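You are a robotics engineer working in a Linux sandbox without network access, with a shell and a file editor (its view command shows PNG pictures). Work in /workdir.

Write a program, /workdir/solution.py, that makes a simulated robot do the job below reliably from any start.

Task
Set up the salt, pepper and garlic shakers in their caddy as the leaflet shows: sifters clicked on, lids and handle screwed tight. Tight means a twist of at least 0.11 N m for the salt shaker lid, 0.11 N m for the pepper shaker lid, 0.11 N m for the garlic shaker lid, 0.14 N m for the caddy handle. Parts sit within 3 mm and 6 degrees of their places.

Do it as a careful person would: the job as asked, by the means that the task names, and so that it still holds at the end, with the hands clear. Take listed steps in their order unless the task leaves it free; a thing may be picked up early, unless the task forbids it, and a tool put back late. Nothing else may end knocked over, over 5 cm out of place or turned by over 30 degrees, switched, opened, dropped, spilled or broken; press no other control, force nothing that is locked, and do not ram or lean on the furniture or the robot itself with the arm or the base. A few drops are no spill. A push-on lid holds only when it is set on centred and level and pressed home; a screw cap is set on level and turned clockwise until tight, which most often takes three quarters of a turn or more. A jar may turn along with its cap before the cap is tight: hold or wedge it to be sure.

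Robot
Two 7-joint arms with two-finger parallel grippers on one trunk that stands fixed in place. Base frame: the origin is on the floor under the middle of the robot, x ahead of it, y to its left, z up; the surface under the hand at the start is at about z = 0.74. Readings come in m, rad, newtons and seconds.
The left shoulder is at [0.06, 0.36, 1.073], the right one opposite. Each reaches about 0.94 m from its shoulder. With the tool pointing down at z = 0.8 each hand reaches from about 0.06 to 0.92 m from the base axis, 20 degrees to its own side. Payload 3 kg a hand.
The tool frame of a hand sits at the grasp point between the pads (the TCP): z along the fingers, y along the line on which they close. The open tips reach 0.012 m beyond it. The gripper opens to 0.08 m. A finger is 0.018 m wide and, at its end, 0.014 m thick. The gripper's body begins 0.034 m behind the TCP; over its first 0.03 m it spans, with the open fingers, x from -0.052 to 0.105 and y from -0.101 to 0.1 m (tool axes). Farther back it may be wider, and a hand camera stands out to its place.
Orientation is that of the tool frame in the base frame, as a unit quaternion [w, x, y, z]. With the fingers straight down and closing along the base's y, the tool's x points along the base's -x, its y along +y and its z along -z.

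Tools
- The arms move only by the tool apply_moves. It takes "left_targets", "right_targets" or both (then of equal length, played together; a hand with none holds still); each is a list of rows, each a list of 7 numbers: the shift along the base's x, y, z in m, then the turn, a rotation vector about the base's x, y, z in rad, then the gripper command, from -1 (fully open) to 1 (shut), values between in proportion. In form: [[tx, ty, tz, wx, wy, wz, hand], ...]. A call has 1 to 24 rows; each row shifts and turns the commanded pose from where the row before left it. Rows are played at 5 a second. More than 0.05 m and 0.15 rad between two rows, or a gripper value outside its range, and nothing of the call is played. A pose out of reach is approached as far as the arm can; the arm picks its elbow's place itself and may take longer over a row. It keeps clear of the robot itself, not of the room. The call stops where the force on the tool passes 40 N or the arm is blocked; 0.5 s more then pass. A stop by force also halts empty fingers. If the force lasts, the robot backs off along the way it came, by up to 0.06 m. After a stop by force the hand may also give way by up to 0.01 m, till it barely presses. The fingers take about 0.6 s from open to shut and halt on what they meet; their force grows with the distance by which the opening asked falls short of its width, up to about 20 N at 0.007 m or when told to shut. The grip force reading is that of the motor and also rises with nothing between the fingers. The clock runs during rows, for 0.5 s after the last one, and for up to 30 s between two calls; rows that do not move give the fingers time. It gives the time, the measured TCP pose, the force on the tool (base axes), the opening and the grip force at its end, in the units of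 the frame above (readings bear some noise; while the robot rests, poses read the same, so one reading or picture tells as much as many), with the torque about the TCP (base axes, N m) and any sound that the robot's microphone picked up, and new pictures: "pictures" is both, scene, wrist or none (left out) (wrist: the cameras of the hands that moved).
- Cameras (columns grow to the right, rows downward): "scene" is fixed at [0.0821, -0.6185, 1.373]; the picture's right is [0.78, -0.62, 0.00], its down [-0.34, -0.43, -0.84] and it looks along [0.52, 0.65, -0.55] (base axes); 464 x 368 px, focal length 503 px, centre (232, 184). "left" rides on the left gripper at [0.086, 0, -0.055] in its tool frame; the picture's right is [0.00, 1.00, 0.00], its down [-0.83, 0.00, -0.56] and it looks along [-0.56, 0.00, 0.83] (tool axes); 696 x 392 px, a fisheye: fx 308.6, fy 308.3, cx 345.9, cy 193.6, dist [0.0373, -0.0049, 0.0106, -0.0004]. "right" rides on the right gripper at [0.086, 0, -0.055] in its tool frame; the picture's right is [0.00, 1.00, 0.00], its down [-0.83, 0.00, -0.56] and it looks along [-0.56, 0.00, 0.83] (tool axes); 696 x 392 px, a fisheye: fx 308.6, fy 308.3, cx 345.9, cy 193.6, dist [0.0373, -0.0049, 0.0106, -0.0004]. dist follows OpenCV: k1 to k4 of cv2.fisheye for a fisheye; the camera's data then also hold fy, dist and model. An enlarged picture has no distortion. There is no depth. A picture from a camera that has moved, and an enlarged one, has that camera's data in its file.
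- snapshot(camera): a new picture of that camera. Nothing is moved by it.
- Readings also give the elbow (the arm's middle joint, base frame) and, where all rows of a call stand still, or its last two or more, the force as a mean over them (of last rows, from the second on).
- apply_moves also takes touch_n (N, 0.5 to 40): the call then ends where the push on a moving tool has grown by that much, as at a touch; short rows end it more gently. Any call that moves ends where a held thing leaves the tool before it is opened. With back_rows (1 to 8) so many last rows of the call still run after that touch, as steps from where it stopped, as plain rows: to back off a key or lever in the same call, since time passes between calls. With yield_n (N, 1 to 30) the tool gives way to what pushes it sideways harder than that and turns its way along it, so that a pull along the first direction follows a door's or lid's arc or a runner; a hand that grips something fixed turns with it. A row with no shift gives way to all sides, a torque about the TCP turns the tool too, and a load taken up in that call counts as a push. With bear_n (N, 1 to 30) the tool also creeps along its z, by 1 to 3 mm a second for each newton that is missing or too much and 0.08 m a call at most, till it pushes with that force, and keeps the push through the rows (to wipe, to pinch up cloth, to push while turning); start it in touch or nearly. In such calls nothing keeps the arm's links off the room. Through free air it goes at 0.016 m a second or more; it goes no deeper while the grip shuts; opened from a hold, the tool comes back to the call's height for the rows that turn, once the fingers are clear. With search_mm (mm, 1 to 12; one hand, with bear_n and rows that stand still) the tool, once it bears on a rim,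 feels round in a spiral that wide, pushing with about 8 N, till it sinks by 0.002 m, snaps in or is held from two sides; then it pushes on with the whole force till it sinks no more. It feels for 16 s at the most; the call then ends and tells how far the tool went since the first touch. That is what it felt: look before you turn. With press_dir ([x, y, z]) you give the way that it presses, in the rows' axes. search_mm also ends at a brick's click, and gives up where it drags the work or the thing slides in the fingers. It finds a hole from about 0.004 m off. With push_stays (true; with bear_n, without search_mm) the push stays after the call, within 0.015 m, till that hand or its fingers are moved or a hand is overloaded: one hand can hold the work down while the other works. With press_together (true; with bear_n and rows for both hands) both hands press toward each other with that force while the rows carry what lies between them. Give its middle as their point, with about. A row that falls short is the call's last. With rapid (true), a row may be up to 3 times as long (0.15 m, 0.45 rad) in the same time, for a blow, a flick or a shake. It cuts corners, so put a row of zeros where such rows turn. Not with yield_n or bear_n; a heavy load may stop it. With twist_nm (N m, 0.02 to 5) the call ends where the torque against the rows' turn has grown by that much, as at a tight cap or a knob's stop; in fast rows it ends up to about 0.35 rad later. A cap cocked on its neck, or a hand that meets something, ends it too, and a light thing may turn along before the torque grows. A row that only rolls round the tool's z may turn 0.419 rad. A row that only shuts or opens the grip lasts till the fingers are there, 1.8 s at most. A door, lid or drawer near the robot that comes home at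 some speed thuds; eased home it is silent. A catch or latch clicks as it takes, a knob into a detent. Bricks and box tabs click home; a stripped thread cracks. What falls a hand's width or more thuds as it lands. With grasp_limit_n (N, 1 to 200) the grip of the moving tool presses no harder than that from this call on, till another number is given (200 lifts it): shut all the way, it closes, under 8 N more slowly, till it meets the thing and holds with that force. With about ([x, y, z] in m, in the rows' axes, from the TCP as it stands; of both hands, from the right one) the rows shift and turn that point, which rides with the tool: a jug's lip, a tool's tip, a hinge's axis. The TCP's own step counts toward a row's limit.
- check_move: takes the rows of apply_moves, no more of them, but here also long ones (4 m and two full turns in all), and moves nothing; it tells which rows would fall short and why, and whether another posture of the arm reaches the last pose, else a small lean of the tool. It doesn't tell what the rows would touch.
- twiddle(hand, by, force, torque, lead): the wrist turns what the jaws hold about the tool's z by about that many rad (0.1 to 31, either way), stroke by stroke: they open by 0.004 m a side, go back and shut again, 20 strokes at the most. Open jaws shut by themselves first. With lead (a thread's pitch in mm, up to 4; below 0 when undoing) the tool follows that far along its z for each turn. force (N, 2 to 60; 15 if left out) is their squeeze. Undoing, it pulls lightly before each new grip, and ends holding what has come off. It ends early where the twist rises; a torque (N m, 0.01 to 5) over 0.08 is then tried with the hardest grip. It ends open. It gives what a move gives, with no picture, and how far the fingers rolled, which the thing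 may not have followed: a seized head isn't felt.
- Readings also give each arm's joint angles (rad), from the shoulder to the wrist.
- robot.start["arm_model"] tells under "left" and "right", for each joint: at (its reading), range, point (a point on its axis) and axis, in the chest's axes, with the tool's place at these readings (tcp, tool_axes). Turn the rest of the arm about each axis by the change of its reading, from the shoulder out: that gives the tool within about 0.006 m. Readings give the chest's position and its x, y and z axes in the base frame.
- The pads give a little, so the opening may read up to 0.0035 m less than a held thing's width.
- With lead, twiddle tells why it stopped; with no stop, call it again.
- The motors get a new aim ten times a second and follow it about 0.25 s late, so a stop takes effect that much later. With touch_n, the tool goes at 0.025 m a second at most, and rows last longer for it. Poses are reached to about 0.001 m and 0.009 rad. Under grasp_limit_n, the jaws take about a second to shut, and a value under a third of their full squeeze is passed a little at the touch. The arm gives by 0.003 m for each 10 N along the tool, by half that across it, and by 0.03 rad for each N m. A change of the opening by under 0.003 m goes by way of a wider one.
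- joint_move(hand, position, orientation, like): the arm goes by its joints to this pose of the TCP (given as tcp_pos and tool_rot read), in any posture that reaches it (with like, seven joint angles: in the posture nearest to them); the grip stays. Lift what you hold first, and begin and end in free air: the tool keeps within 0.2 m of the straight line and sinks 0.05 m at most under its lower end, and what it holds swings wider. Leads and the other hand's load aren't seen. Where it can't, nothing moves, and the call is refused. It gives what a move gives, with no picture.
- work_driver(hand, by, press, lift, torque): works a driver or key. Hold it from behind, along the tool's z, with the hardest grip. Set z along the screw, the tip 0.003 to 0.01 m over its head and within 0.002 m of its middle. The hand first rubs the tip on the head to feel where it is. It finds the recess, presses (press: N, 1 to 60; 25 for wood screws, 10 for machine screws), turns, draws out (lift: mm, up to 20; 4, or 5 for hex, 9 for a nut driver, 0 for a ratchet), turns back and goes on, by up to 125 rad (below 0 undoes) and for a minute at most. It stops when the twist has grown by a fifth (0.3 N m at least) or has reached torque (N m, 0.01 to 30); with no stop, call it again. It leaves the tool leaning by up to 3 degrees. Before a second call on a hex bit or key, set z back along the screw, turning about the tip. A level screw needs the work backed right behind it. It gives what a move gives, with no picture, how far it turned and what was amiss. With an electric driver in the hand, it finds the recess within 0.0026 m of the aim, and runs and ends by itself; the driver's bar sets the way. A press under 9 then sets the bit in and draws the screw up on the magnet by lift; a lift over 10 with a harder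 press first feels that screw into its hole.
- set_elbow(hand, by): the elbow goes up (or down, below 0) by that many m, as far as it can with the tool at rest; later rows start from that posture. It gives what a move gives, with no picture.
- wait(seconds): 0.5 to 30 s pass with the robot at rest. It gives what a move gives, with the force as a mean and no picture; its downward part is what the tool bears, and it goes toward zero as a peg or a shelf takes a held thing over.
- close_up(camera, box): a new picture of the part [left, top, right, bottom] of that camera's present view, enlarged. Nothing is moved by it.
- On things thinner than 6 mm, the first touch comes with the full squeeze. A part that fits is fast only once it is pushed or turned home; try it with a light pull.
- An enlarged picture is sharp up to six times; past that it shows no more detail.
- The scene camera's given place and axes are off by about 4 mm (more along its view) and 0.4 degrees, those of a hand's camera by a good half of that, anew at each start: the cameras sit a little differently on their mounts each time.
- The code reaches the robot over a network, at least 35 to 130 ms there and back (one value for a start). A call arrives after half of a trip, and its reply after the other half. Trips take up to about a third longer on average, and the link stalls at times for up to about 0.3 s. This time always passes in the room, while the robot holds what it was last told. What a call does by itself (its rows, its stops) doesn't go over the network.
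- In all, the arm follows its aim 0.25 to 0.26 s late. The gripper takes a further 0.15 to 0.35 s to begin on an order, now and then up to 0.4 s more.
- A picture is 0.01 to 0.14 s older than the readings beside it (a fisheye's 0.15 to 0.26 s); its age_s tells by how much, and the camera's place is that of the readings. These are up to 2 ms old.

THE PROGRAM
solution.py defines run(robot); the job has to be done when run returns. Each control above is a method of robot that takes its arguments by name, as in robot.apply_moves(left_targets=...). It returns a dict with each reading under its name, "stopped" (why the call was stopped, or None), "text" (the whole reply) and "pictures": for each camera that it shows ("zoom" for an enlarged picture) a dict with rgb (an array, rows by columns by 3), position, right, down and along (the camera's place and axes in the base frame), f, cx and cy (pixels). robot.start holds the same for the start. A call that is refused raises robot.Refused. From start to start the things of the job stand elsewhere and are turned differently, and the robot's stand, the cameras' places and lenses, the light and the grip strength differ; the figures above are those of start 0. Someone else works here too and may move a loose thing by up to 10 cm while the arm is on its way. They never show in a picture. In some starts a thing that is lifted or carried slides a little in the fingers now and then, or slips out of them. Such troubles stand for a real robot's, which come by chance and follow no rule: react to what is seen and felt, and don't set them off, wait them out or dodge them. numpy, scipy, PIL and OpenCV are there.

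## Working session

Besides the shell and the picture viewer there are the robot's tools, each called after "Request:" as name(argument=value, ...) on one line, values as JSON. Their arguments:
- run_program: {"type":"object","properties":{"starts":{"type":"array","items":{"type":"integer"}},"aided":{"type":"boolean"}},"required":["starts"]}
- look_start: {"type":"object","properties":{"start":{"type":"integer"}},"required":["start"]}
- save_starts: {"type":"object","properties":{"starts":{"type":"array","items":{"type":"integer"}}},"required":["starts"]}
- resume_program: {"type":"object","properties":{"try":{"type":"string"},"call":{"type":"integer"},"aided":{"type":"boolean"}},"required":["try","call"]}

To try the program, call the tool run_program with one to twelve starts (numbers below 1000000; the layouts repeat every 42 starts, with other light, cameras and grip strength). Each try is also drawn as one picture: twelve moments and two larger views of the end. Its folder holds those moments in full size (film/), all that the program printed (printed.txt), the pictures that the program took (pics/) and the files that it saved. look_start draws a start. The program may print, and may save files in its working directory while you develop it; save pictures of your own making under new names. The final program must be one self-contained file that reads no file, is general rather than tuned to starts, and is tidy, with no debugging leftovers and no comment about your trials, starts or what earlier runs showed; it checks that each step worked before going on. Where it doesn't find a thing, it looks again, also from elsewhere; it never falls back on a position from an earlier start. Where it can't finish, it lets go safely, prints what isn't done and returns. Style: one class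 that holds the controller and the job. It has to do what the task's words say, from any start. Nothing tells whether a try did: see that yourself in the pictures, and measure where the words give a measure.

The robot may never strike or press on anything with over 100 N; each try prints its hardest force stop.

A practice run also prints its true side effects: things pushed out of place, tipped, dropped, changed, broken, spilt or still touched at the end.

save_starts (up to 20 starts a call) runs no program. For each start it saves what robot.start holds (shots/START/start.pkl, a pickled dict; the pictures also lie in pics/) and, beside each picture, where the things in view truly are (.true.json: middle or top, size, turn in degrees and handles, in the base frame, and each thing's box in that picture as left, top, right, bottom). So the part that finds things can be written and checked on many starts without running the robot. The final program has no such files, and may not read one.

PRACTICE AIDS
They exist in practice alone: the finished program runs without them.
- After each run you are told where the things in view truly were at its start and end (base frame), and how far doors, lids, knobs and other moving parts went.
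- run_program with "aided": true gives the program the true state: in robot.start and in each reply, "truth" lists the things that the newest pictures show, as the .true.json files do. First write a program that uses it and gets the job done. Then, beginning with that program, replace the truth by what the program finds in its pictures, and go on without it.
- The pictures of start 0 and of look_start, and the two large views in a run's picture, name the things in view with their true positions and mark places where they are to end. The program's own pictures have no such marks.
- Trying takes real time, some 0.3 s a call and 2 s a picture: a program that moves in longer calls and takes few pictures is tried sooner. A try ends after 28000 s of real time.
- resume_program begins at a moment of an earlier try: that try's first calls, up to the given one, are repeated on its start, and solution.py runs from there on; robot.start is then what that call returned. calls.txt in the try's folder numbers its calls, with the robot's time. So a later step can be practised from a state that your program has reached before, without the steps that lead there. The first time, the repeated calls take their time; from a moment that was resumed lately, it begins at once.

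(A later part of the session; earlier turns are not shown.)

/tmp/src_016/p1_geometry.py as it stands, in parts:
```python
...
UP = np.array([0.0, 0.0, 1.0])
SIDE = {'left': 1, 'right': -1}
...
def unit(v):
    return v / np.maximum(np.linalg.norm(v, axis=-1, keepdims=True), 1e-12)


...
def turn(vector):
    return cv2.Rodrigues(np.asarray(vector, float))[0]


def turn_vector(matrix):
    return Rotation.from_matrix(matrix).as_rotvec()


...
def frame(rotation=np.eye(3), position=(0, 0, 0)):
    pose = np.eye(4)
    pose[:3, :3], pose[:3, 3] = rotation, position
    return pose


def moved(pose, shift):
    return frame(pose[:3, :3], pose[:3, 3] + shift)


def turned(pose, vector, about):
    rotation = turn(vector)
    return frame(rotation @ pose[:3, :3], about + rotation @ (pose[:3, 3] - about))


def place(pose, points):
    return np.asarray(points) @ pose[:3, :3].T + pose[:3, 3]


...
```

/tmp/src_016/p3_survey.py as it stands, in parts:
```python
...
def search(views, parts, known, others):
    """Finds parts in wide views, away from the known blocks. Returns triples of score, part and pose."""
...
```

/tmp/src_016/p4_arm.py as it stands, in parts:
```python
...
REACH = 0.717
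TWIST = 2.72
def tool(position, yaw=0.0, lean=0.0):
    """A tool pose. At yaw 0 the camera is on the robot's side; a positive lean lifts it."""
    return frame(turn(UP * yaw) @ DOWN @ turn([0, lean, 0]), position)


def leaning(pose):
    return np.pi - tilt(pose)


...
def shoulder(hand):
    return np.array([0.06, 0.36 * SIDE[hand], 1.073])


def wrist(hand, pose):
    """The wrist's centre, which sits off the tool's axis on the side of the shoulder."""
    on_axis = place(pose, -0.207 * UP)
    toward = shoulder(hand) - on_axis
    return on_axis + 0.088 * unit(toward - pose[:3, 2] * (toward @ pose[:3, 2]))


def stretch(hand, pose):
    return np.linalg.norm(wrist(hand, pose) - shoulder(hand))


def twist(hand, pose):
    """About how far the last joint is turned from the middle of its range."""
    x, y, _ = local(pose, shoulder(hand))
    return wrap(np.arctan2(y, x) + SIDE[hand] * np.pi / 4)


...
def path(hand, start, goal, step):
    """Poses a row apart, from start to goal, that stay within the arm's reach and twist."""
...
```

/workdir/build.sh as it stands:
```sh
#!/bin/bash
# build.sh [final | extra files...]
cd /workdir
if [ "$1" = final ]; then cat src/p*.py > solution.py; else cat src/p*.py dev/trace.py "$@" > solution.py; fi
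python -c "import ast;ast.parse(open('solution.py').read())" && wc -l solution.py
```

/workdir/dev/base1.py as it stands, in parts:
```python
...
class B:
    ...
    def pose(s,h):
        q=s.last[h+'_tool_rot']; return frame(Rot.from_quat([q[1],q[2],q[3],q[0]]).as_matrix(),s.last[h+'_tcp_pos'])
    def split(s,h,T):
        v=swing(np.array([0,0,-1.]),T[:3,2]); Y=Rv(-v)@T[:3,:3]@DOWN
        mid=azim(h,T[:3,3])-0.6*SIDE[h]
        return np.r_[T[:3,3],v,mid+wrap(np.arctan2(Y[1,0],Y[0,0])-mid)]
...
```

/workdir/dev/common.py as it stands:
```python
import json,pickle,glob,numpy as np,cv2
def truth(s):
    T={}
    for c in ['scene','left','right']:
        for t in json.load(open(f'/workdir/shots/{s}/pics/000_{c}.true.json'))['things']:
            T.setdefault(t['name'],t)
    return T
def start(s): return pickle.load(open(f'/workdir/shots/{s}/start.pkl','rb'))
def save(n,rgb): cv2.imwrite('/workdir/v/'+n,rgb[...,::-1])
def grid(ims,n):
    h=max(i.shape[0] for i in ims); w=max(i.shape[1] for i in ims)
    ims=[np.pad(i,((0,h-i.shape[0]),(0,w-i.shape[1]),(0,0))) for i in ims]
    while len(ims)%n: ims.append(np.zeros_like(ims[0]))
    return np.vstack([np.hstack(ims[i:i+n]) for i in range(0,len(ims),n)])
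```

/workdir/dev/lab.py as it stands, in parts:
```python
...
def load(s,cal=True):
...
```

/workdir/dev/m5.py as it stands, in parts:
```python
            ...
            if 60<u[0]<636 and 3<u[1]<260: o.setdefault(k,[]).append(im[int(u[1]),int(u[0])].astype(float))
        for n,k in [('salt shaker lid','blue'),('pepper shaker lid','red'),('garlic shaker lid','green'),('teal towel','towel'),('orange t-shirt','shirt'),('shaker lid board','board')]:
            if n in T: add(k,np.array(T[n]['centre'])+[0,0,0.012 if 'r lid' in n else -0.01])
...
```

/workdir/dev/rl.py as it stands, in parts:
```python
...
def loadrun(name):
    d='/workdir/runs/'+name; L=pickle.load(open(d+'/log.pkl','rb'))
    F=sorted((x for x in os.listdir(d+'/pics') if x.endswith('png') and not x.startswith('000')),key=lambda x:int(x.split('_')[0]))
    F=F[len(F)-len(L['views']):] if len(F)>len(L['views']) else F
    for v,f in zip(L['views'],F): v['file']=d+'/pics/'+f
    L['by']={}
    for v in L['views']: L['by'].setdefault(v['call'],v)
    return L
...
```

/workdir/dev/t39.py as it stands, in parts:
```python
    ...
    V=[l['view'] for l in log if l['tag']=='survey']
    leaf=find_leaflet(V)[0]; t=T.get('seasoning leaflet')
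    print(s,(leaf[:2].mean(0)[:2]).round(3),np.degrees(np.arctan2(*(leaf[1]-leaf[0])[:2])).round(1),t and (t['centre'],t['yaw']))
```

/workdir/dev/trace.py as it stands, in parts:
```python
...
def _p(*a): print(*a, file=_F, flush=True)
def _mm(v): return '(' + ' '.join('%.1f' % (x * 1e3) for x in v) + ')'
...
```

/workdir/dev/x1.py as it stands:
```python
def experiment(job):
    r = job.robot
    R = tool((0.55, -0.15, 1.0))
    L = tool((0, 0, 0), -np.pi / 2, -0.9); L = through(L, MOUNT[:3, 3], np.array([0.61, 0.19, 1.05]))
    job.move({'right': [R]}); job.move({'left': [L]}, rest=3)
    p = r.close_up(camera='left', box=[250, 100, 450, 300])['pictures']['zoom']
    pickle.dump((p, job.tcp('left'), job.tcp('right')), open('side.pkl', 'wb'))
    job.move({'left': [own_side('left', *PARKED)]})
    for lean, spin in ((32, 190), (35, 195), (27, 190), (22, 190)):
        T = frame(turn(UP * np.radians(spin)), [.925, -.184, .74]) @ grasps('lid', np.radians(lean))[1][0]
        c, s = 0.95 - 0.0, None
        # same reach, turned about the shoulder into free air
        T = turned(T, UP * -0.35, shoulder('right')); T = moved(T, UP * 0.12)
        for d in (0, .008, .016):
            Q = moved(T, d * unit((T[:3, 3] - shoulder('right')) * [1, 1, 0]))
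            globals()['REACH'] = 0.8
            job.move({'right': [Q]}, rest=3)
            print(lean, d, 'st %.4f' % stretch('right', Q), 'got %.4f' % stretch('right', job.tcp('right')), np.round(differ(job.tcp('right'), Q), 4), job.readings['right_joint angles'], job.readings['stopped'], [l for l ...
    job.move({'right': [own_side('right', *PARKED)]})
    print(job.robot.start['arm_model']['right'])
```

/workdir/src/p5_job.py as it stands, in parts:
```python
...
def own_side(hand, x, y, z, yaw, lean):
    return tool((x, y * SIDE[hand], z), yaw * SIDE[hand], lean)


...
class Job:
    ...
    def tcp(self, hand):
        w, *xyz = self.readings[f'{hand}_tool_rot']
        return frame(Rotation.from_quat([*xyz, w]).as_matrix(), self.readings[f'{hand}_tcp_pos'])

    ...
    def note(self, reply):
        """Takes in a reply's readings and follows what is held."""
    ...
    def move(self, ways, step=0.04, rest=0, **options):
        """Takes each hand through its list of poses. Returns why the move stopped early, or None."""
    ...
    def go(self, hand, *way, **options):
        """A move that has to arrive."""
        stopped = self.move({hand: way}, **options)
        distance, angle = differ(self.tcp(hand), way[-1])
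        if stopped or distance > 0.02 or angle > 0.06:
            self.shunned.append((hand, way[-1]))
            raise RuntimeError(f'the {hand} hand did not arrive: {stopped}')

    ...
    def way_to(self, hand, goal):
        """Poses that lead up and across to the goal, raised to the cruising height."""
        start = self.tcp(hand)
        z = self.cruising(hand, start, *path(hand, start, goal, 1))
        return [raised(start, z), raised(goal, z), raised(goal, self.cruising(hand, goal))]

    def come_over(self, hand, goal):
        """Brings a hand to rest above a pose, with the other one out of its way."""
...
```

View /workdir/runs/016_start51/film.png

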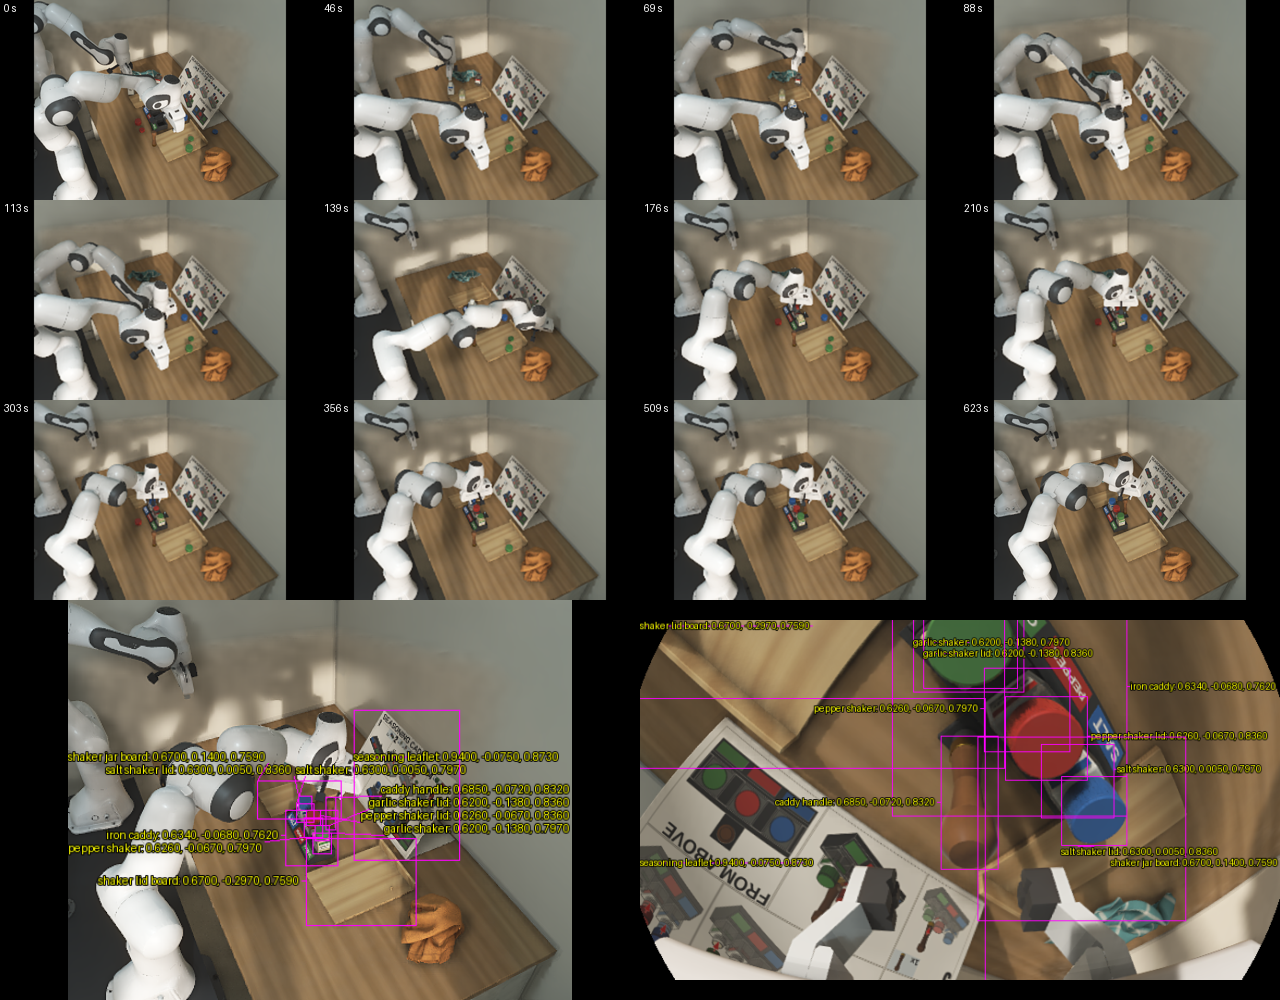

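```bash
cd /workdir && cat > dev/t46.py <<'E'
from common import *
import collections
C=collections.Counter()
for s in range(42):
    T=truth(s); l=T.get('seasoning leaflet'); t=T.get('teal towel')
    C[(tuple(l['centre'][:2]),l['yaw']) if l else None, tuple(np.round(np.subtract(t['centre'],l['centre'])[:2],2)) if l and t else None]+=1
for k,v in sorted(C.items(),key=str): print(k,v)
print(sorted({n for s in range(42) for n in truth(s)}))
print(start(0)['arm_model']['left'])
E
python dev/t46.py | sed 's/np.float64//g'
cat > dev/x2.py <<'E'

def experiment(job):
    r = job.robot.start
    for h in SIDE: print(h, r[h + '_joint angles'], r[h + '_elbow'], r[h + '_tcp_pos'], r[h + '_tool_rot'], wrist(h, job.tcp(h)))
    job.robot.snapshot(camera='scene')
    job.robot.close_up(camera='scene', box=[130, 80, 370, 280])
    job.cameras = {}
E
./build.sh dev/x2.py
```

```text
(((0.928, 0.095), -92.0), ((-0.19), (0.31))) 1
(((0.931, 0.105), -91.0), ((-0.2), (0.4))) 1
(((0.932, 0.059), -94.0), ((-0.2), (0.44))) 1
(((0.933, -0.071), -88.0), ((-0.2), (0.47))) 1
(((0.934, -0.067), -94.0), ((-0.2), (0.47))) 1
(((0.934, 0.031), -91.0), None) 1
(((0.94, -0.025), -90.0), ((-0.2), (0.43))) 1
(((0.94, 0.025), -90.0), ((-0.21), (0.43))) 1
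(((0.94, 0.128), -89.0), None) 1
(((0.941, 0.033), -90.0), ((-0.21), (0.42))) 1
(((0.98, 0.019), -92.0), ((-0.2), (0.43))) 1
(((0.99, 0.075), -90.0), ((-0.2), (0.43))) 1
(None, None) 30
['caddy handle', 'garlic shaker', 'garlic shaker lid', 'garlic sifter', 'iron caddy', 'orange t-shirt', 'pepper shaker', 'pepper shaker lid', 'pepper sifter', 'salt shaker', 'salt shaker lid', 'salt sifter', 'seasoning leaflet', 'shaker jar board', 'shaker lid board', 'teal towel']
{'at': [0.19286, 0.15813, 0.08744, 2.01987, -0.01676, 0.96447, 0.2892], 'range': [[-2.86234, 2.86234], [-1.72788, 1.72788], [-2.86234, 2.86234], [0.10472, 3.03687], [-2.86234, 2.86234], [-0.57596, 3.12414], [-3.64774, 2.07694]], 'point': [[0.06, 0.36, 0.0], [0.06, 0.36, 0.0], [0.1088, 0.3505, 0.3121], [0.1871, 0.3278, 0.2991], [0.535, 0.2259, 0.148], [0.535, 0.2259, 0.148], [0.6194, 0.2009, 0.041]], 'axis': [[0.0, 0.0, -1.0], [0.1917, 0.9815, 0.0], [-0.1546, 0.0302, -0.9875], [0.2756, 0.9612, -0.0138], [-0.7877, 0.234, 0.57], [0.2848, 0.9586, 0.0], [0.0001, 0.0, 1.0]], 'slides': [False, False, False, False, False, False, False], 'tcp': [0.6194, 0.2009, -0.059], 'tool_axes': [[-1.0, -0.0004, 0.0001], [-0.0004, 1.0, 0.0], [-0.0001, 0.0, -1.0]]}
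1697 solution.py
```

Request:
resume_program(try="016_start58", call=190, aided=true)

```text
start 58: the program ran to its end; ended at 342 s after 2 calls; force stops 0; side effects: shaker salt sifter is still touched; picture: runs/017_start58/film.png
truly, at the start (base frame, m): iron caddy middle [0.639, 0.041, 0.762], turned 75.0 degrees; salt shaker middle [0.751, 0.271, 0.795], turned -143.0 degrees; pepper shaker middle [0.824, 0.288, 0.795], turned 72.0 degrees; garlic shaker middle [0.796, 0.143, 0.79], turned 119.0 degrees; salt sifter middle [0.798, 0.064, 0.745], turned 75.0 degrees; salt shaker lid middle [0.888, -0.051, 0.753], turned 23.0 degrees; pepper sifter middle [0.862, 0.032, 0.745], turned -96.0 degrees; pepper shaker lid middle [0.788, -0.037, 0.753], turned -59.0 degrees; garlic sifter middle [0.81, -0.149, 0.754], turned -94.0 degrees; garlic shaker lid middle [0.714, -0.249, 0.762], turned 158.0 degrees; caddy handle middle [0.618, -0.192, 0.801], turned 130.0 degrees; shaker lid board middle [0.785, -0.209, 0.759], turned -94.0 degrees; orange t-shirt middle [0.876, -0.433, 0.772], its own corners (two of the hem, then the upper outer ends) [[0.869, -0.354, 0.741], [0.878, -0.426, 0.741], [0.776, -0.482, 0.741], [0.951, -0.378, 0.741]], the middle of its top edge [0.851, -0.517, 0.745], 20% lying open
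truly, at the end (base frame, m): iron caddy middle [0.639, 0.041, 0.762], turned 75.0 degrees; salt shaker middle [0.629, -0.028, 0.799], turned 75.0 degrees; pepper shaker middle [0.648, 0.039, 0.797], turned 75.0 degrees; garlic shaker middle [0.668, 0.108, 0.797], turned 75.0 degrees; salt sifter middle [0.63, -0.023, 0.842], turned 143.0 degrees; salt shaker lid middle [0.888, -0.051, 0.753], turned 23.0 degrees; pepper sifter middle [0.648, 0.039, 0.84], turned -97.0 degrees; pepper shaker lid middle [0.788, -0.037, 0.753], turned -59.0 degrees; garlic sifter middle [0.668, 0.108, 0.84], turned -19.0 degrees; garlic shaker lid middle [0.714, -0.249, 0.762], turned 158.0 degrees; caddy handle middle [0.618, -0.192, 0.801], turned 130.0 degrees; seasoning leaflet middle [1.04, 0.025, 0.873], turned -90.0 degrees; shaker lid board middle [0.785, -0.209, 0.759], turned -94.0 degrees; shaker jar board middle [0.77, 0.24, 0.759], turned -90.0 degrees; orange t-shirt middle [0.876, -0.433, 0.772], its own corners (two of the hem, then the upper outer ends) [[0.869, -0.354, 0.741], [0.878, -0.426, 0.741], [0.776, -0.482, 0.741], [0.951, -0.378, 0.741]], the middle of its top edge [0.851, -0.517, 0.745], 20% lying open
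left [-0.911, -0.559, 0.445, 2.62, 0.265, 1.049, -0.658] [0.0251, 0.2571, 1.379] [0.4012, 0.5218, 1.0524] [0.001, -0.001, 1.0, 0.001] [0.3213 0.4837 1.2592]
right [0.265, 1.454, 0.208, 0.672, -0.716, 0.436, -2.449] [0.3691, -0.2562, 1.0288] [0.8894, -0.0537, 0.7808] [-0.017, 0.944, 0.044, 0.326] [ 0.7031 -0.1086  0.8942]
```

```bash
cd /workdir && ls runs/017_start58/pics && python - <<'E'
import cv2,glob
f=sorted(glob.glob('/workdir/runs/017_start58/pics/*.png'))
a=[cv2.imread(x) for x in f if 'scene' in x or 'zoom' in x]; print([x.shape for x in a])
a=[cv2.resize(x,None,fx=600/x.shape[0],fy=600/x.shape[0]) for x in a[-2:]]
cv2.imwrite('/workdir/v/a.png',cv2.hconcat(a))
E
```

```text
224_scene.json
224_scene.png
225_zoom.json
225_zoom.png
[(368, 464, 3), (368, 464, 3)]
```

View /workdir/v/a.png

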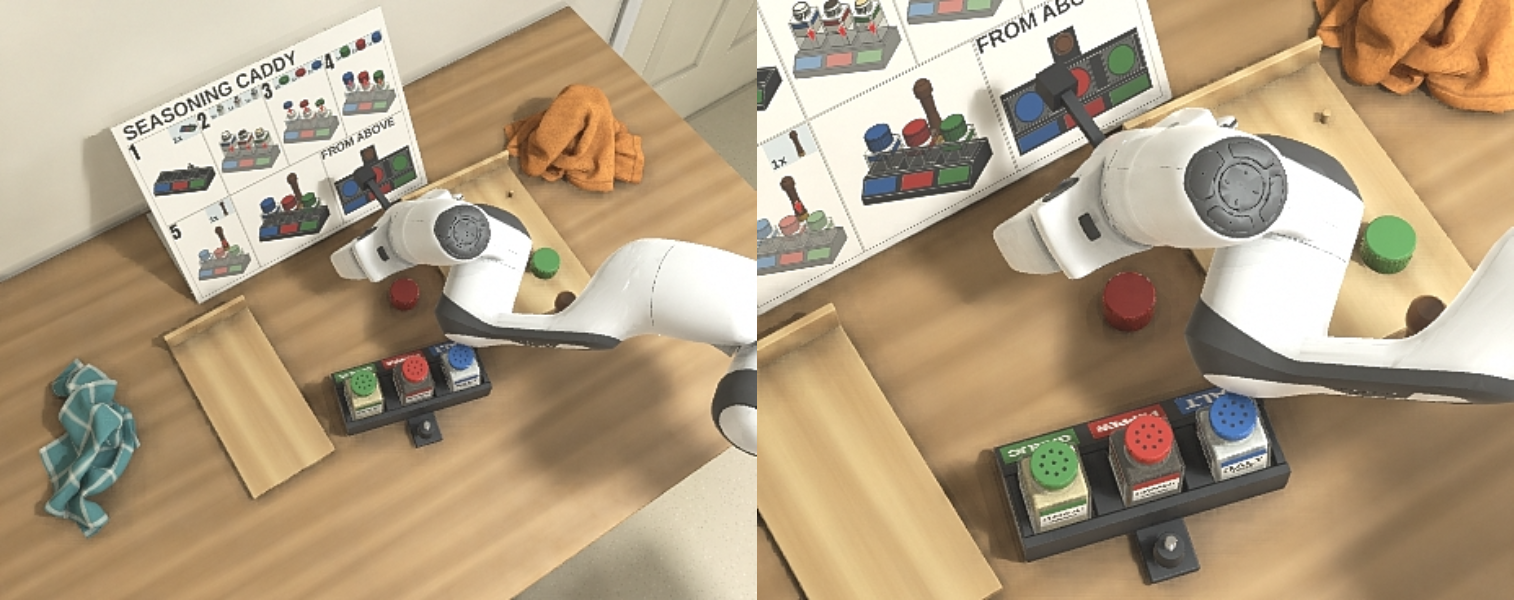

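```bash
cd /workdir && grep -B6 "lower " runs/016_start51/log.txt | awk '/#16[0-9] |#17[0-9] |#18[0-9] /' | cut -c1-175; echo;  grep -B6 "lower " runs/016_start47/log.txt | awk '/#2[1-4][0-9] /' | cut -c1-175
```

```text
  #160 set_grip 0.042  
  #164 measure_held True at(624.2 -67.3 908.1) t0.5 ERR(0.2 0.7 -0.9) tt0 ty-142.0 tcp-in-part(-0.1 1.1 17.0) axis[-0.0106  0.0033 -0.9999] s0.71 
  #165 refit True pepper shaker at(624.1 -67.8 796.7) t0.1 ERR(0.1 0.2 -0.3) tt0 ty-94.0 s0.75 
   #167 [331] apply_m right p[0.623, -0.069, 0.8662] F[-0.7, -0.9, -0.4] M[0.01, 0.0, -0.02] w0.042 
   #168 [333] apply_m right p[0.624, -0.0687, 0.86] F[0.3, 0.3, 0.1] M[0.0, 0.02, 0.01] w0.042 stopped in row 2 (right hand): touch
  #168 lower False off(-0.1 0.2 16.0)  
  #171 measure_held True at(623.9 -67.3 910.2) t0.1 ERR(-0.1 0.7 0.2) tt0 ty-142.0 tcp-in-part(-0.1 1.1 17.0) axis[-0.0103  0.0031 -0.9999] s0.73 
  #172 refit True pepper shaker at(623.9 -68.0 797.0) t0.1 ERR(-0.1 0.0 0.0) tt0 ty-94.0 s0.75 
   #174 [337] apply_m right p[0.6251, -0.0691, 0.8675] F[-0.5, 0.3, -0.4] M[0.0, 0.01, -0.01] w0.042 
   #175 [339] apply_m right p[0.6237, -0.0693, 0.8604] F[0.2, -0.2, 1.0] M[0.03, 0.07, 0.01] w0.042 stopped in row 2 (right hand): touch
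  #175 lower False off(-0.2 -0.2 16.1)  
  #178 measure_held True at(622.7 -69.2 909.1) t0.0 ERR(-0.3 0.8 0.1) tt0 ty-142.0 tcp-in-part(-0.1 1.1 17.0) axis[-0.0097  0.0021 -1.    ] s0.73 
  #179 refit True pepper shaker at(624.2 -68.1 797.1) t0.1 ERR(0.2 -0.1 0.1) tt0 ty-94.0 s0.75 
   #181 [343] apply_m right p[0.625, -0.0695, 0.8669] F[-0.1, -0.5, -0.4] M[-0.01, 0.01, 0.0] w0.042 
   #182 [345] apply_m right p[0.6247, -0.0692, 0.8608] F[0.1, 0.2, -0.1] M[0.0, -0.01, -0.01] w0.042 stopped in row 2 (right hand): touch
  #182 lower False off(0.5 -0.0 16.4)  
  #185 measure_held True at(623.5 -67.3 909.4) t0.3 ERR(-0.5 0.7 -0.6) tt1 ty-142.0 tcp-in-part(-0.1 1.1 17.0) axis[-0.0137  0.0019 -0.9999] s0.74 
  #186 refit True pepper shaker at(625.0 -68.2 797.2) t0.2 ERR(0.0 -0.2 0.2) tt0 ty-94.0 s0.75 
   #188 [349] apply_m right p[0.6243, -0.0697, 0.8673] F[0.7, -0.7, 0.2] M[0.02, -0.02, 0.02] w0.042 
   #189 [351] apply_m right p[0.6251, -0.0684, 0.8439] F[0.5, 0.8, 1.6] M[-0.05, 0.01, -0.01] w0.042 stopped in row 2 (right hand): touch
  #189 lower True off(0.1 0.8 -0.5)  

  #214 reach_for off(0.5 0.6 -0.4)  
  #215 set_grip 0.029  
  #219 measure_held True at(666.5 110.1 957.3) t0.3 ERR(-0.5 0.1 -0.7) tt0 ty30.0 tcp-in-part(1.1 0.3 108.4) axis[ 0.0055  0.0013 -1.    ] s0.57 
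  #220 refit True caddy at(658.6 60.0 762.0) t0.0 ERR(0.6 1.0 0.0) tt0 ty-8.0 s0.89 
   #222 [471] apply_m right p[0.6663, 0.1104, 0.8977] F[0.9, 0.2, -0.6] M[-0.05, -0.01, 0.01] w0.029 
   #223 [472] apply_m right p[0.6662, 0.1103, 0.8907] F[0.4, -0.6, 0.1] M[0.0, -0.02, 0.01] w0.029 stopped in row 2 (right hand): touch
  #223 lower False off(-0.3 -0.5 8.3)  
  #226 measure_held True at(664.1 112.2 958.0) t0.4 ERR(0.1 0.2 0.0) tt1 ty30.0 tcp-in-part(0.3 0.2 108.7) axis[ 0.0018 -0.0003 -1.    ] s0.59 
  #227 refit True caddy at(658.8 60.1 762.4) t0.0 ERR(0.8 1.1 0.4) tt0 ty-8.0 s0.92 
   #229 [476] apply_m right p[0.6653, 0.1103, 0.897] F[0.7, 0.1, 0.0] M[-0.01, -0.01, -0.01] w0.029 
   #230 [478] apply_m right p[0.6667, 0.1102, 0.8906] F[-0.2, -0.9, -0.3] M[0.0, 0.02, 0.0] w0.029 stopped in row 2 (right hand): touch
  #230 lower False off(0.8 -0.5 7.5)  
  #233 measure_held True at(665.1 109.6 958.3) t0.2 ERR(0.1 -0.4 -0.7) tt0 ty29.0 tcp-in-part(0.9 0.3 108.4) axis[ 0.0008  0.0023 -1.    ] s0.61 
  #234 refit True caddy at(658.7 59.9 762.1) t0.0 ERR(0.7 0.9 0.1) tt0 ty-8.0 s0.91 
   #236 [483] apply_m right p[0.6669, 0.1105, 0.8966] F[0.2, -0.1, -0.9] M[0.0, -0.02, -0.03] w0.029 
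   #237 [484] apply_m right p[0.6664, 0.1105, 0.8909] F[1.2, 0.3, -0.6] M[0.02, -0.03, 0.0] w0.029 stopped in row 2 (right hand): touch
  #237 lower False off(-0.1 -0.2 8.3)  
  #240 measure_held True at(663.5 110.8 954.9) t0.2 ERR(-0.5 -0.2 -0.1) tt0 ty29.0 tcp-in-part(0.9 0.3 108.4) axis[ 0.0002  0.0022 -1.    ] s0.60 
  #241 refit True caddy at(657.8 60.0 762.3) t0.0 ERR(-0.2 1.0 0.3) tt0 ty-8.0 s0.91 
   #243 [489] apply_m right p[0.666, 0.1109, 0.8974] F[0.0, 0.4, -0.2] M[0.01, 0.01, -0.01] w0.029 
   #244 [490] apply_m right p[0.6655, 0.1102, 0.8822] F[1.2, 0.0, -1.8] M[-0.01, -0.1, -0.08] w0.029 stopped in row 2 (right hand): touch
  #244 lower True off(-0.1 -0.5 -0.5)  
```

```bash
cd /workdir && cat > dev/t47.py <<'E'
from rl import *
import re,collections
D=collections.defaultdict(list)
for d in sorted(glob.glob('/workdir/runs/'+sys.argv[1])):
    L=loadrun(os.path.basename(d)); cur=None; H=None
    for l in open(d+'/log.txt'):
        m=re.search(r'approach (.*)',l)
        if m: cur=m[1].strip()
        m=re.search(r'#(\d+) measure_held True at\((.*?)\) t(\S+) ERR\((.*?)\) tt(\S+)',l)
        if m and float(m[3])<5:
            v=L['by'][int(m[1])]; T=v['tcp']; at=np.array(m[2].split(),float); e=np.array(m[4].split(),float)
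            kind={'shaker':'jar'}.get(cur.split()[-1],cur.split()[-1]); lean=np.degrees(leaning(T))
            y=T[:3,1]; x=np.cross(y,-UP)
            H=[e@x,e@y,(at-T[:3,3]*1e3)@y,(at-e-T[:3,3]*1e3)@y]
        m=re.search(r'#(\d+) refit True .* ERR\((.*?)\)',l)
        if m and H is not None and len(H)==4:
            e=np.array(m[2].split(),float); H+=[e@x,e@y]
        m=re.search(r'lower (\w+) off\((.*?)\)',l)
        if m and H is not None and len(H)==6:
            o=np.array(m[2].split(),float); H+=[o@x,o@y,m[1]=='True',H[4]-H[0]+o@x,H[5]-H[1]+o@y]
            D[kind].append(H)
            if m[1]=='False': print(os.path.basename(d),kind,'lean %.0f'%lean,np.round(H,1))
            H=None
print('heldErr x y | axis y meas, true | baseErr x y | off x y | ok | net x y')
for k,a in D.items(): a=np.array(a); print(k,len(a),'\n mean',a.mean(0).round(2),'\n std ',a.std(0).round(2))
E
python dev/t47.py '016*'
```

```text
016_start43 jar lean 0 [-0.3  0.3 -0.  -0.3  0.8 -0.1 -0.5  0.9  0.   0.6  0.5]
016_start43 lid lean 0 [-0.6 -0.2 -0.   0.2 -0.7 -0.   0.5 -0.9  0.   0.4 -0.8]
016_start44 lid lean 0 [-0.9 -0.2  0.1  0.3 -0.8  0.2 -0.5 -0.8  0.  -0.4 -0.4]
016_start44 lid lean 0 [-0.8 -0.   0.1  0.1 -0.6 -0.   0.8  0.3  0.   1.   0.3]
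016_start47 handle lean 0 [ 0.4  0.3  0.  -0.3 -0.9  0.7  0.5 -0.4  0.  -0.9  0.1]
016_start47 handle lean 0 [-0.2  0.1 -0.  -0.2 -1.2  0.7 -0.6 -0.7  0.  -1.5 -0.2]
016_start47 handle lean 0 [ 0.1 -0.4 -0.   0.4 -1.   0.6  0.2 -0.1  0.  -0.9  0.9]
016_start48 lid lean 0 [ 0.  -0.2  0.1  0.3 -0.3 -0.1  0.5  0.1  0.   0.2  0.2]
016_start49 lid lean 0 [-0.6 -0.5  0.   0.5 -0.3 -0.4 -0.1 -0.3  0.   0.2 -0.2]
016_start49 lid lean 4 [-0.4  0.   0.   0.   0.1 -0.3  0.5 -0.5  0.   1.  -0.8]
016_start50 handle lean 7 [-2.3 -0.4  0.2  0.6  0.4  0.2 -0.4  1.2  0.   2.3  1.8]
016_start51 lid lean 0 [-0.7 -0.2  0.1  0.2 -0.2 -0.1 -0.2  0.2  0.   0.3  0.2]
016_start51 lid lean 1 [-0.7  0.2  0.1 -0.1  0.   0.1  0.2  0.2  0.   0.9  0.2]
016_start51 lid lean 1 [-0.8  0.4  0.1 -0.3  0.1 -0.2 -0.  -0.5  0.   0.8 -1. ]
016_start54 jar lean 1 [ 0.3  0.6  0.1 -0.5 -0.5  0.2  0.4  0.8  0.  -0.4  0.4]
016_start54 lid lean 0 [-0.5 -0.4  0.1  0.5  0.2 -0.2 -0.4 -0.9  0.   0.3 -0.7]
016_start54 lid lean 2 [-0.4 -0.2  0.1  0.3 -0.1 -0.2 -0.7 -0.7  0.  -0.4 -0.7]
016_start58 jar lean 0 [-0.   0.6  0.1 -0.6 -0.8  0.3 -0.3 -0.5  0.  -1.2 -0.8]
016_start58 handle lean 0 [ 0.6 -0.4  0.5  0.9  1.   0.1  0.  -0.1  0.   0.4  0.5]
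heldErr x y | axis y meas, true | baseErr x y | off x y | ok | net x y
jar 39 
 mean [-0.1   0.16  0.04 -0.12 -0.33  0.03 -0.02  0.33  0.92 -0.24  0.2 ] 
 std  [0.3  0.3  0.09 0.3  0.72 0.28 0.69 0.68 0.27 0.89 0.74]
sifter 36 
 mean [-0.34 -0.    0.05  0.05 -0.19  0.03 -0.22 -0.02  1.   -0.07  0.01] 
 std  [0.37 0.37 0.05 0.37 0.46 0.35 0.58 0.56 0.   0.87 0.77]
lid 47 
 mean [-0.48 -0.04  0.05  0.1  -0.23 -0.06 -0.   -0.12  0.77  0.26 -0.14] 
 std  [0.39 0.31 0.06 0.3  0.42 0.28 0.65 0.59 0.42 0.83 0.65]
handle 17 
 mean [ 0.09  0.02  0.15  0.13 -0.15  0.11  0.19  0.05  0.71 -0.04  0.15] 
 std  [0.67 0.32 0.36 0.44 0.75 0.48 0.51 0.44 0.46 0.78 0.55]
```

```bash
cd /workdir && cat > dev/x3.py <<'E'

def experiment(job):
    out = []; rng = np.random.default_rng(0); job.cameras = {}
    job.move({'left': job.way_to('left', own_side('left', 0.36, 0.42, 1.05, 0, 0))})
    h = 'right'; G = tool((0.62, -0.05, 0.98), 0.4)
    job.go(h, G, rest=2)
    def rep(tag): _p(tag, _mm(job.tcp(h)[:3, 3] - G[:3, 3]), _mm(turn_vector(job.tcp(h)[:3, :3] @ G[:3, :3].T)))
    rep('arrive')
    for k in range(3): job.note(job.robot.apply_moves(right_targets=[[0] * 6 + [-1]])); rep('zero')
    for k in range(8): job.note(job.robot.apply_moves(right_targets=[[0, 0, 0.01 * (-1) ** k, 0, 0, 0, -1]])); rep('purez')
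    for k in range(4): job.move({h: [G]}); rep('correct')
    for k in range(8): job.move({h: [moved(G, UP * 0.01 * (k % 2 == 0))]}); rep('goalz')
    for k in range(8): job.move({h: [moved(G, UP * 0.01 * (k % 2 == 0))]}, touch_n=4); rep('goalz touch')
    for k in range(8): job.move({h: [moved(G, UP * 0.01 * (k % 2 == 0))]}, touch_n=4, rest=2); rep('goalz touch rest')
    for h in ('right', 'left'):
        n = 0
        while n < 22:
            az = rng.uniform(-np.pi, np.pi)
            P = frame(turn(np.array([np.cos(az), np.sin(az), 0]) * rng.uniform(.3, .9))) @ tool((0, 0, 0), rng.uniform(-3, 3))
            P[:3, 3] = rng.uniform(.42, .8), SIDE[h] * rng.uniform(-.15, .35), 0.95
            if not (0.3 < stretch(h, P) < REACH and abs(twist(h, P)) < TWIST): continue
            n += 1
            try: job.come_over(h, P); ok = True
            except RuntimeError: ok = False
            r = job.readings; out.append((h, ok, P, job.tcp(h), r[h + '_joint angles'], r[h + '_elbow']))
    pickle.dump((out, job.robot.start['arm_model']), open('arm.pkl', 'wb'))
E
sed -i 's/^PARKED = .*/PARKED = (0.36, 0.42, 1.05, 0, 0)/' src/p5_job.py && ./build.sh dev/x3.py
```

```text
1716 solution.py
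```

Request:
run_program(starts=[58], aided=true)

```text
start 58: the program ran to its end; ended at 265 s after 98 calls; force stops 0; side effects: none; picture: runs/018_start58/film.png
truly, at the start (base frame, m): iron caddy middle [0.639, 0.041, 0.762], turned 75.0 degrees; salt shaker middle [0.751, 0.271, 0.795], turned -143.0 degrees; pepper shaker middle [0.824, 0.288, 0.795], turned 72.0 degrees; garlic shaker middle [0.796, 0.143, 0.79], turned 119.0 degrees; salt sifter middle [0.798, 0.064, 0.745], turned 75.0 degrees; salt shaker lid middle [0.888, -0.051, 0.753], turned 23.0 degrees; pepper sifter middle [0.862, 0.032, 0.745], turned -96.0 degrees; pepper shaker lid middle [0.788, -0.037, 0.753], turned -59.0 degrees; garlic sifter middle [0.81, -0.149, 0.754], turned -94.0 degrees; garlic shaker lid middle [0.714, -0.249, 0.762], turned 158.0 degrees; caddy handle middle [0.618, -0.192, 0.801], turned 130.0 degrees; shaker lid board middle [0.785, -0.209, 0.759], turned -94.0 degrees; orange t-shirt middle [0.876, -0.433, 0.772], its own corners (two of the hem, then the upper outer ends) [[0.869, -0.354, 0.741], [0.878, -0.426, 0.741], [0.776, -0.482, 0.741], [0.951, -0.378, 0.741]], the middle of its top edge [0.851, -0.517, 0.745], 20% lying open
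truly, at the end (base frame, m): iron caddy middle [0.639, 0.041, 0.762], turned 75.0 degrees; salt shaker middle [0.751, 0.271, 0.795], turned -143.0 degrees; pepper shaker middle [0.824, 0.288, 0.795], turned 72.0 degrees; garlic shaker middle [0.796, 0.143, 0.79], turned 119.0 degrees; salt sifter middle [0.798, 0.064, 0.745], turned 75.0 degrees; salt shaker lid middle [0.888, -0.051, 0.753], turned 23.0 degrees; pepper sifter middle [0.862, 0.032, 0.745], turned -96.0 degrees; pepper shaker lid middle [0.788, -0.037, 0.753], turned -59.0 degrees; garlic sifter middle [0.81, -0.149, 0.754], turned -94.0 degrees; garlic shaker lid middle [0.714, -0.249, 0.762], turned 158.0 degrees; caddy handle middle [0.618, -0.192, 0.801], turned 130.0 degrees; shaker jar board middle [0.77, 0.24, 0.759], turned -90.0 degrees
```

```bash
cd /workdir && grep -v "^   #" runs/018_start58/log.txt | cut -c1-120 | grep -v "^truth" | paste - - | head -30; grep "short by\|stopped" runs/018_start58/log.txt | cut -c1-260 | head; cat > dev/t48.py <<'E'
from rl import *
out,AM=pickle.load(open('/workdir/runs/018_start58/arm.pkl','rb'))
def fk(h,q):
    m=AM[h]; T=np.eye(4); pts=[];ax=[]
    for a,p,u,x in zip(m['at'],m['point'],m['axis'],q):
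        p=np.array(p)+[0,0,1.0731]; pts.append(place(T,p)); ax.append(T[:3,:3]@u); T=T@turned(np.eye(4),np.array(u)*(x-a),p)
    return pts,ax
def model(hand,pose,w):
    z=pose[:3,2]; on_axis=place(pose,-0.207*UP); back=shoulder(hand)-wrist(hand,pose); d=np.linalg.norm(back)
    rise=np.arccos(np.clip((d*d+.0476)/(.7856*d),-1,1))+.21
    along=turn(unit(np.cross(back,UP))*rise)@unit(back)
    side=unit(np.cross(z,w*along+(1-w)*unit(back)))
    return on_axis+.088*np.cross(side,z),side,along
for w in (0,.5,.8,1):
    E=[]
    for h,ok,P,T,q,el in out:
        pts,ax=fk(h,q); c,s,a=model(h,T,w)
        E.append([np.linalg.norm(c-pts[4])*1e3,np.linalg.norm(c+.12*s-pts[4]-.12*ax[5])*1e3,(c+.12*s-pts[4]-.12*ax[5])[2]*1e3,np.degrees(np.arccos(a@ax[4]))])
        if w==.5 and (E[-1][1]>60 or not ok): print(h,ok,T[:3,3].round(2),T[:3,2].round(2),np.round(q,1),np.round(E[-1]))
    E=np.array(E); print(w,np.median(E,0).round(),np.percentile(E,90,axis=0).round(),E.max(0).round())
E
python dev/t48.py
```

```text
arrive (0.1 -1.5 -2.0) (-0.8 3.9 -1.3)	zero (0.1 -1.8 -1.9) (1.6 2.4 -1.3)
zero (0.1 -1.8 -1.9) (1.6 2.4 -1.3)	zero (0.1 -1.8 -2.0) (1.6 2.4 -1.3)
purez (-0.3 -2.0 7.5) (-0.8 3.9 -1.3)	purez (0.2 -1.4 -1.1) (1.6 2.4 -1.3)
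purez (0.2 -0.9 9.6) (-0.8 3.9 -1.3)	purez (-0.4 -0.4 0.6) (1.6 2.4 -1.3)
purez (0.0 0.5 9.9) (1.6 2.4 -1.3)	purez (-0.6 -0.3 -0.5) (1.6 2.4 -1.3)
purez (-0.7 -0.4 9.8) (-0.8 3.9 -1.3)	purez (-0.2 -0.6 0.1) (1.6 2.4 -1.3)
correct (0.1 0.3 0.1) (-3.5 -2.8 -1.3)	correct (0.2 -0.2 0.2) (1.6 2.4 -1.3)
correct (0.4 -0.2 0.3) (1.6 2.4 -1.3)	correct (0.3 -0.1 0.4) (-3.5 -2.8 7.0)
goalz (-0.8 0.4 9.6) (-0.4 2.0 -3.2)	goalz (-0.1 -0.1 -1.0) (3.2 -5.5 -1.3)
goalz (-0.3 0.1 10.9) (1.2 4.3 -1.3)	goalz (-0.3 0.3 -0.8) (-3.5 -2.8 7.0)
goalz (0.6 0.0 10.0) (1.6 2.4 -3.2)	goalz (-1.0 -0.9 -0.2) (2.0 0.4 -3.2)
goalz (1.5 0.7 9.7) (-3.5 -2.8 2.6)	goalz (0.0 0.2 -0.5) (-3.5 -2.8 2.6)
goalz touch (0.2 0.3 11.2) (3.1 4.7 2.6)	goalz touch (-0.3 -0.6 -0.8) (1.2 4.3 -5.6)
goalz touch (-0.1 -0.2 10.6) (-1.6 -2.4 2.6)	goalz touch (0.0 -0.4 0.9) (-1.6 -2.4 2.6)
goalz touch (-0.3 0.9 9.6) (3.5 2.8 -7.6)	goalz touch (0.0 0.4 -0.1) (-1.2 -4.3 2.6)
goalz touch (-0.3 0.3 9.2) (3.9 0.8 2.6)	goalz touch (-0.2 0.2 0.0) (3.9 0.8 2.6)
goalz touch rest (0.9 -0.4 10.6) (-8.2 0.4 -3.2)	goalz touch rest (-0.1 0.1 0.1) (-1.2 -4.3 -3.2)
goalz touch rest (-0.1 0.1 10.0) (5.1 5.1 4.6)	goalz touch rest (0.0 0.0 0.6) (1.2 -5.9 -3.2)
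goalz touch rest (-0.2 -0.1 9.5) (-1.6 7.8 -3.2)	goalz touch rest (0.0 -0.8 0.0) (-1.2 -4.3 4.6)
goalz touch rest (-0.3 0.4 10.1) (-1.2 -4.3 -3.2)	goalz touch rest (-0.4 -0.5 0.6) (3.5 2.8 4.6)
!! #73 [164] go: the left hand did not arrive: None best 0.00	end 264.9 cpu 1 wall 219
   #73 [164] apply_m left p[0.6409, 0.1519, 0.9506] F[0.1, 0.6, 0.3] M[-0.01, 0.0, -0.02] w0.0798  left hand out of reach, approached as far as the arm can: row 14 (row 14: joint 3, 7 at its end (1 is at the shoulder); short by 0.003 m and 0.105 rad)
0 [33. 55.  2. 96.] [ 59.  99.  36. 176.] [100. 168.  77. 179.]
right True [ 0.68 -0.18  0.95] [ 0.52  0.59 -0.62] [-0.9  0.8  1.   2.2 -0.7 -0.1 -2.3] [107. 182. 136. 152.]
right True [0.64 0.   0.95] [ 0.24  0.34 -0.91] [-0.3  0.6  0.9  1.9 -0.6  0.4 -3. ] [ 43.  73.  29. 162.]
right True [ 0.44 -0.22  0.95] [-0.13  0.52 -0.84] [-1.6  0.9  1.7  2.7 -0.5  0.8 -2. ] [ 57.  96.  28. 137.]
right True [0.74 0.12 0.95] [-0.06  0.75 -0.66] [-0.2  1.4  1.3  1.1 -0.6  0.8 -3.1] [ 40.  68.  40. 148.]
right True [0.63 0.02 0.95] [ 0.44  0.3  -0.85] [-0.1  0.5  0.6  2.  -0.9  0.2 -1.5] [ 58.  99.  31. 169.]
left True [ 0.47 -0.01  0.95] [ 0.74 -0.04 -0.67] [-0.9 -0.7  1.8  2.6 -0.1 -0.1 -0.5] [45. 76. 41. 36.]
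left True [0.79 0.24 0.95] [ 0.36  0.39 -0.85] [-2.  -1.3  1.8  1.6  0.9  0.9 -0.2] [ 59. 101.  50.  40.]
left False [0.64 0.15 0.95] [ 0.3  -0.25 -0.92] [-2.5 -0.3  2.9  2.2  0.6  0.4 -3.6] [27. 46.  5.  2.]
left True [0.49 0.14 0.95] [ 0.36  0.17 -0.92] [-0.9 -1.1  1.6  2.5  1.1  0.8  0.9] [ 83. 139.  55.  48.]
left True [ 0.7  -0.1   0.95] [ 0.46 -0.23 -0.86] [-2.  -0.8  2.5  1.6  0.6  0.4 -2.3] [39. 65. 27. 13.]
left True [0.77 0.23 0.95] [ 0.45  0.58 -0.68] [-1.8 -1.4  1.8  1.7  0.8  0.7 -0.2] [ 66. 110.  64.  47.]
left True [0.61 0.34 0.95] [-0.19  0.36 -0.91] [-1.8 -1.3  1.6  2.   0.9  1.4  1.3] [ 64. 108.  13.  52.]
left True [0.72 0.09 0.95] [ 0.32  0.34 -0.88] [-1.7 -1.4  1.7  1.6  1.1  1.1 -3.3] [ 62. 104.  43.  47.]
left True [0.69 0.24 0.95] [ 0.34  0.65 -0.68] [-1.6 -1.5  1.7  1.9  0.8  0.9 -2.6] [ 72. 122.  63.  56.]
left True [ 0.57 -0.15  0.95] [ 0.29  0.51 -0.81] [-1.6 -1.4  1.7  1.1  0.7  1.5 -1.8] [39. 66. 14. 33.]
left True [0.58 0.06 0.95] [ 0.21  0.26 -0.94] [-1.3 -1.4  1.6  2.   1.1  1.3 -0.2] [ 72. 120.  34.  55.]
left True [0.59 0.14 0.95] [ 0.45 -0.24 -0.86] [-1.3 -0.8  1.7  2.3  1.6  0.7  0.8] [ 82. 137.  16.  36.]
0.5 [27. 47.  3. 96.] [ 70. 117.  48. 176.] [107. 182. 136. 179.]
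0.8 [25. 43.  2. 96.] [ 89. 150.  63. 176.] [146. 247. 158. 179.]
1 [29. 50.  8. 96.] [101. 170.  68. 176.] [160. 272. 151. 179.]
```

```bash
cd /workdir && python - <<'E'
import cv2,glob
f=sorted(glob.glob('/workdir/runs/018_start58/film/*.png'))
a=[cv2.imread(f[i]) for i in (0,7,9)]+[cv2.imread(x) for x in sorted(glob.glob('/workdir/runs/016_start58/film/*.png'))[2:5]]
cv2.imwrite('/workdir/v/a.png',cv2.vconcat([cv2.hconcat(a[:3]),cv2.hconcat(a[3:])]))
E
```

```text
(no output)
```

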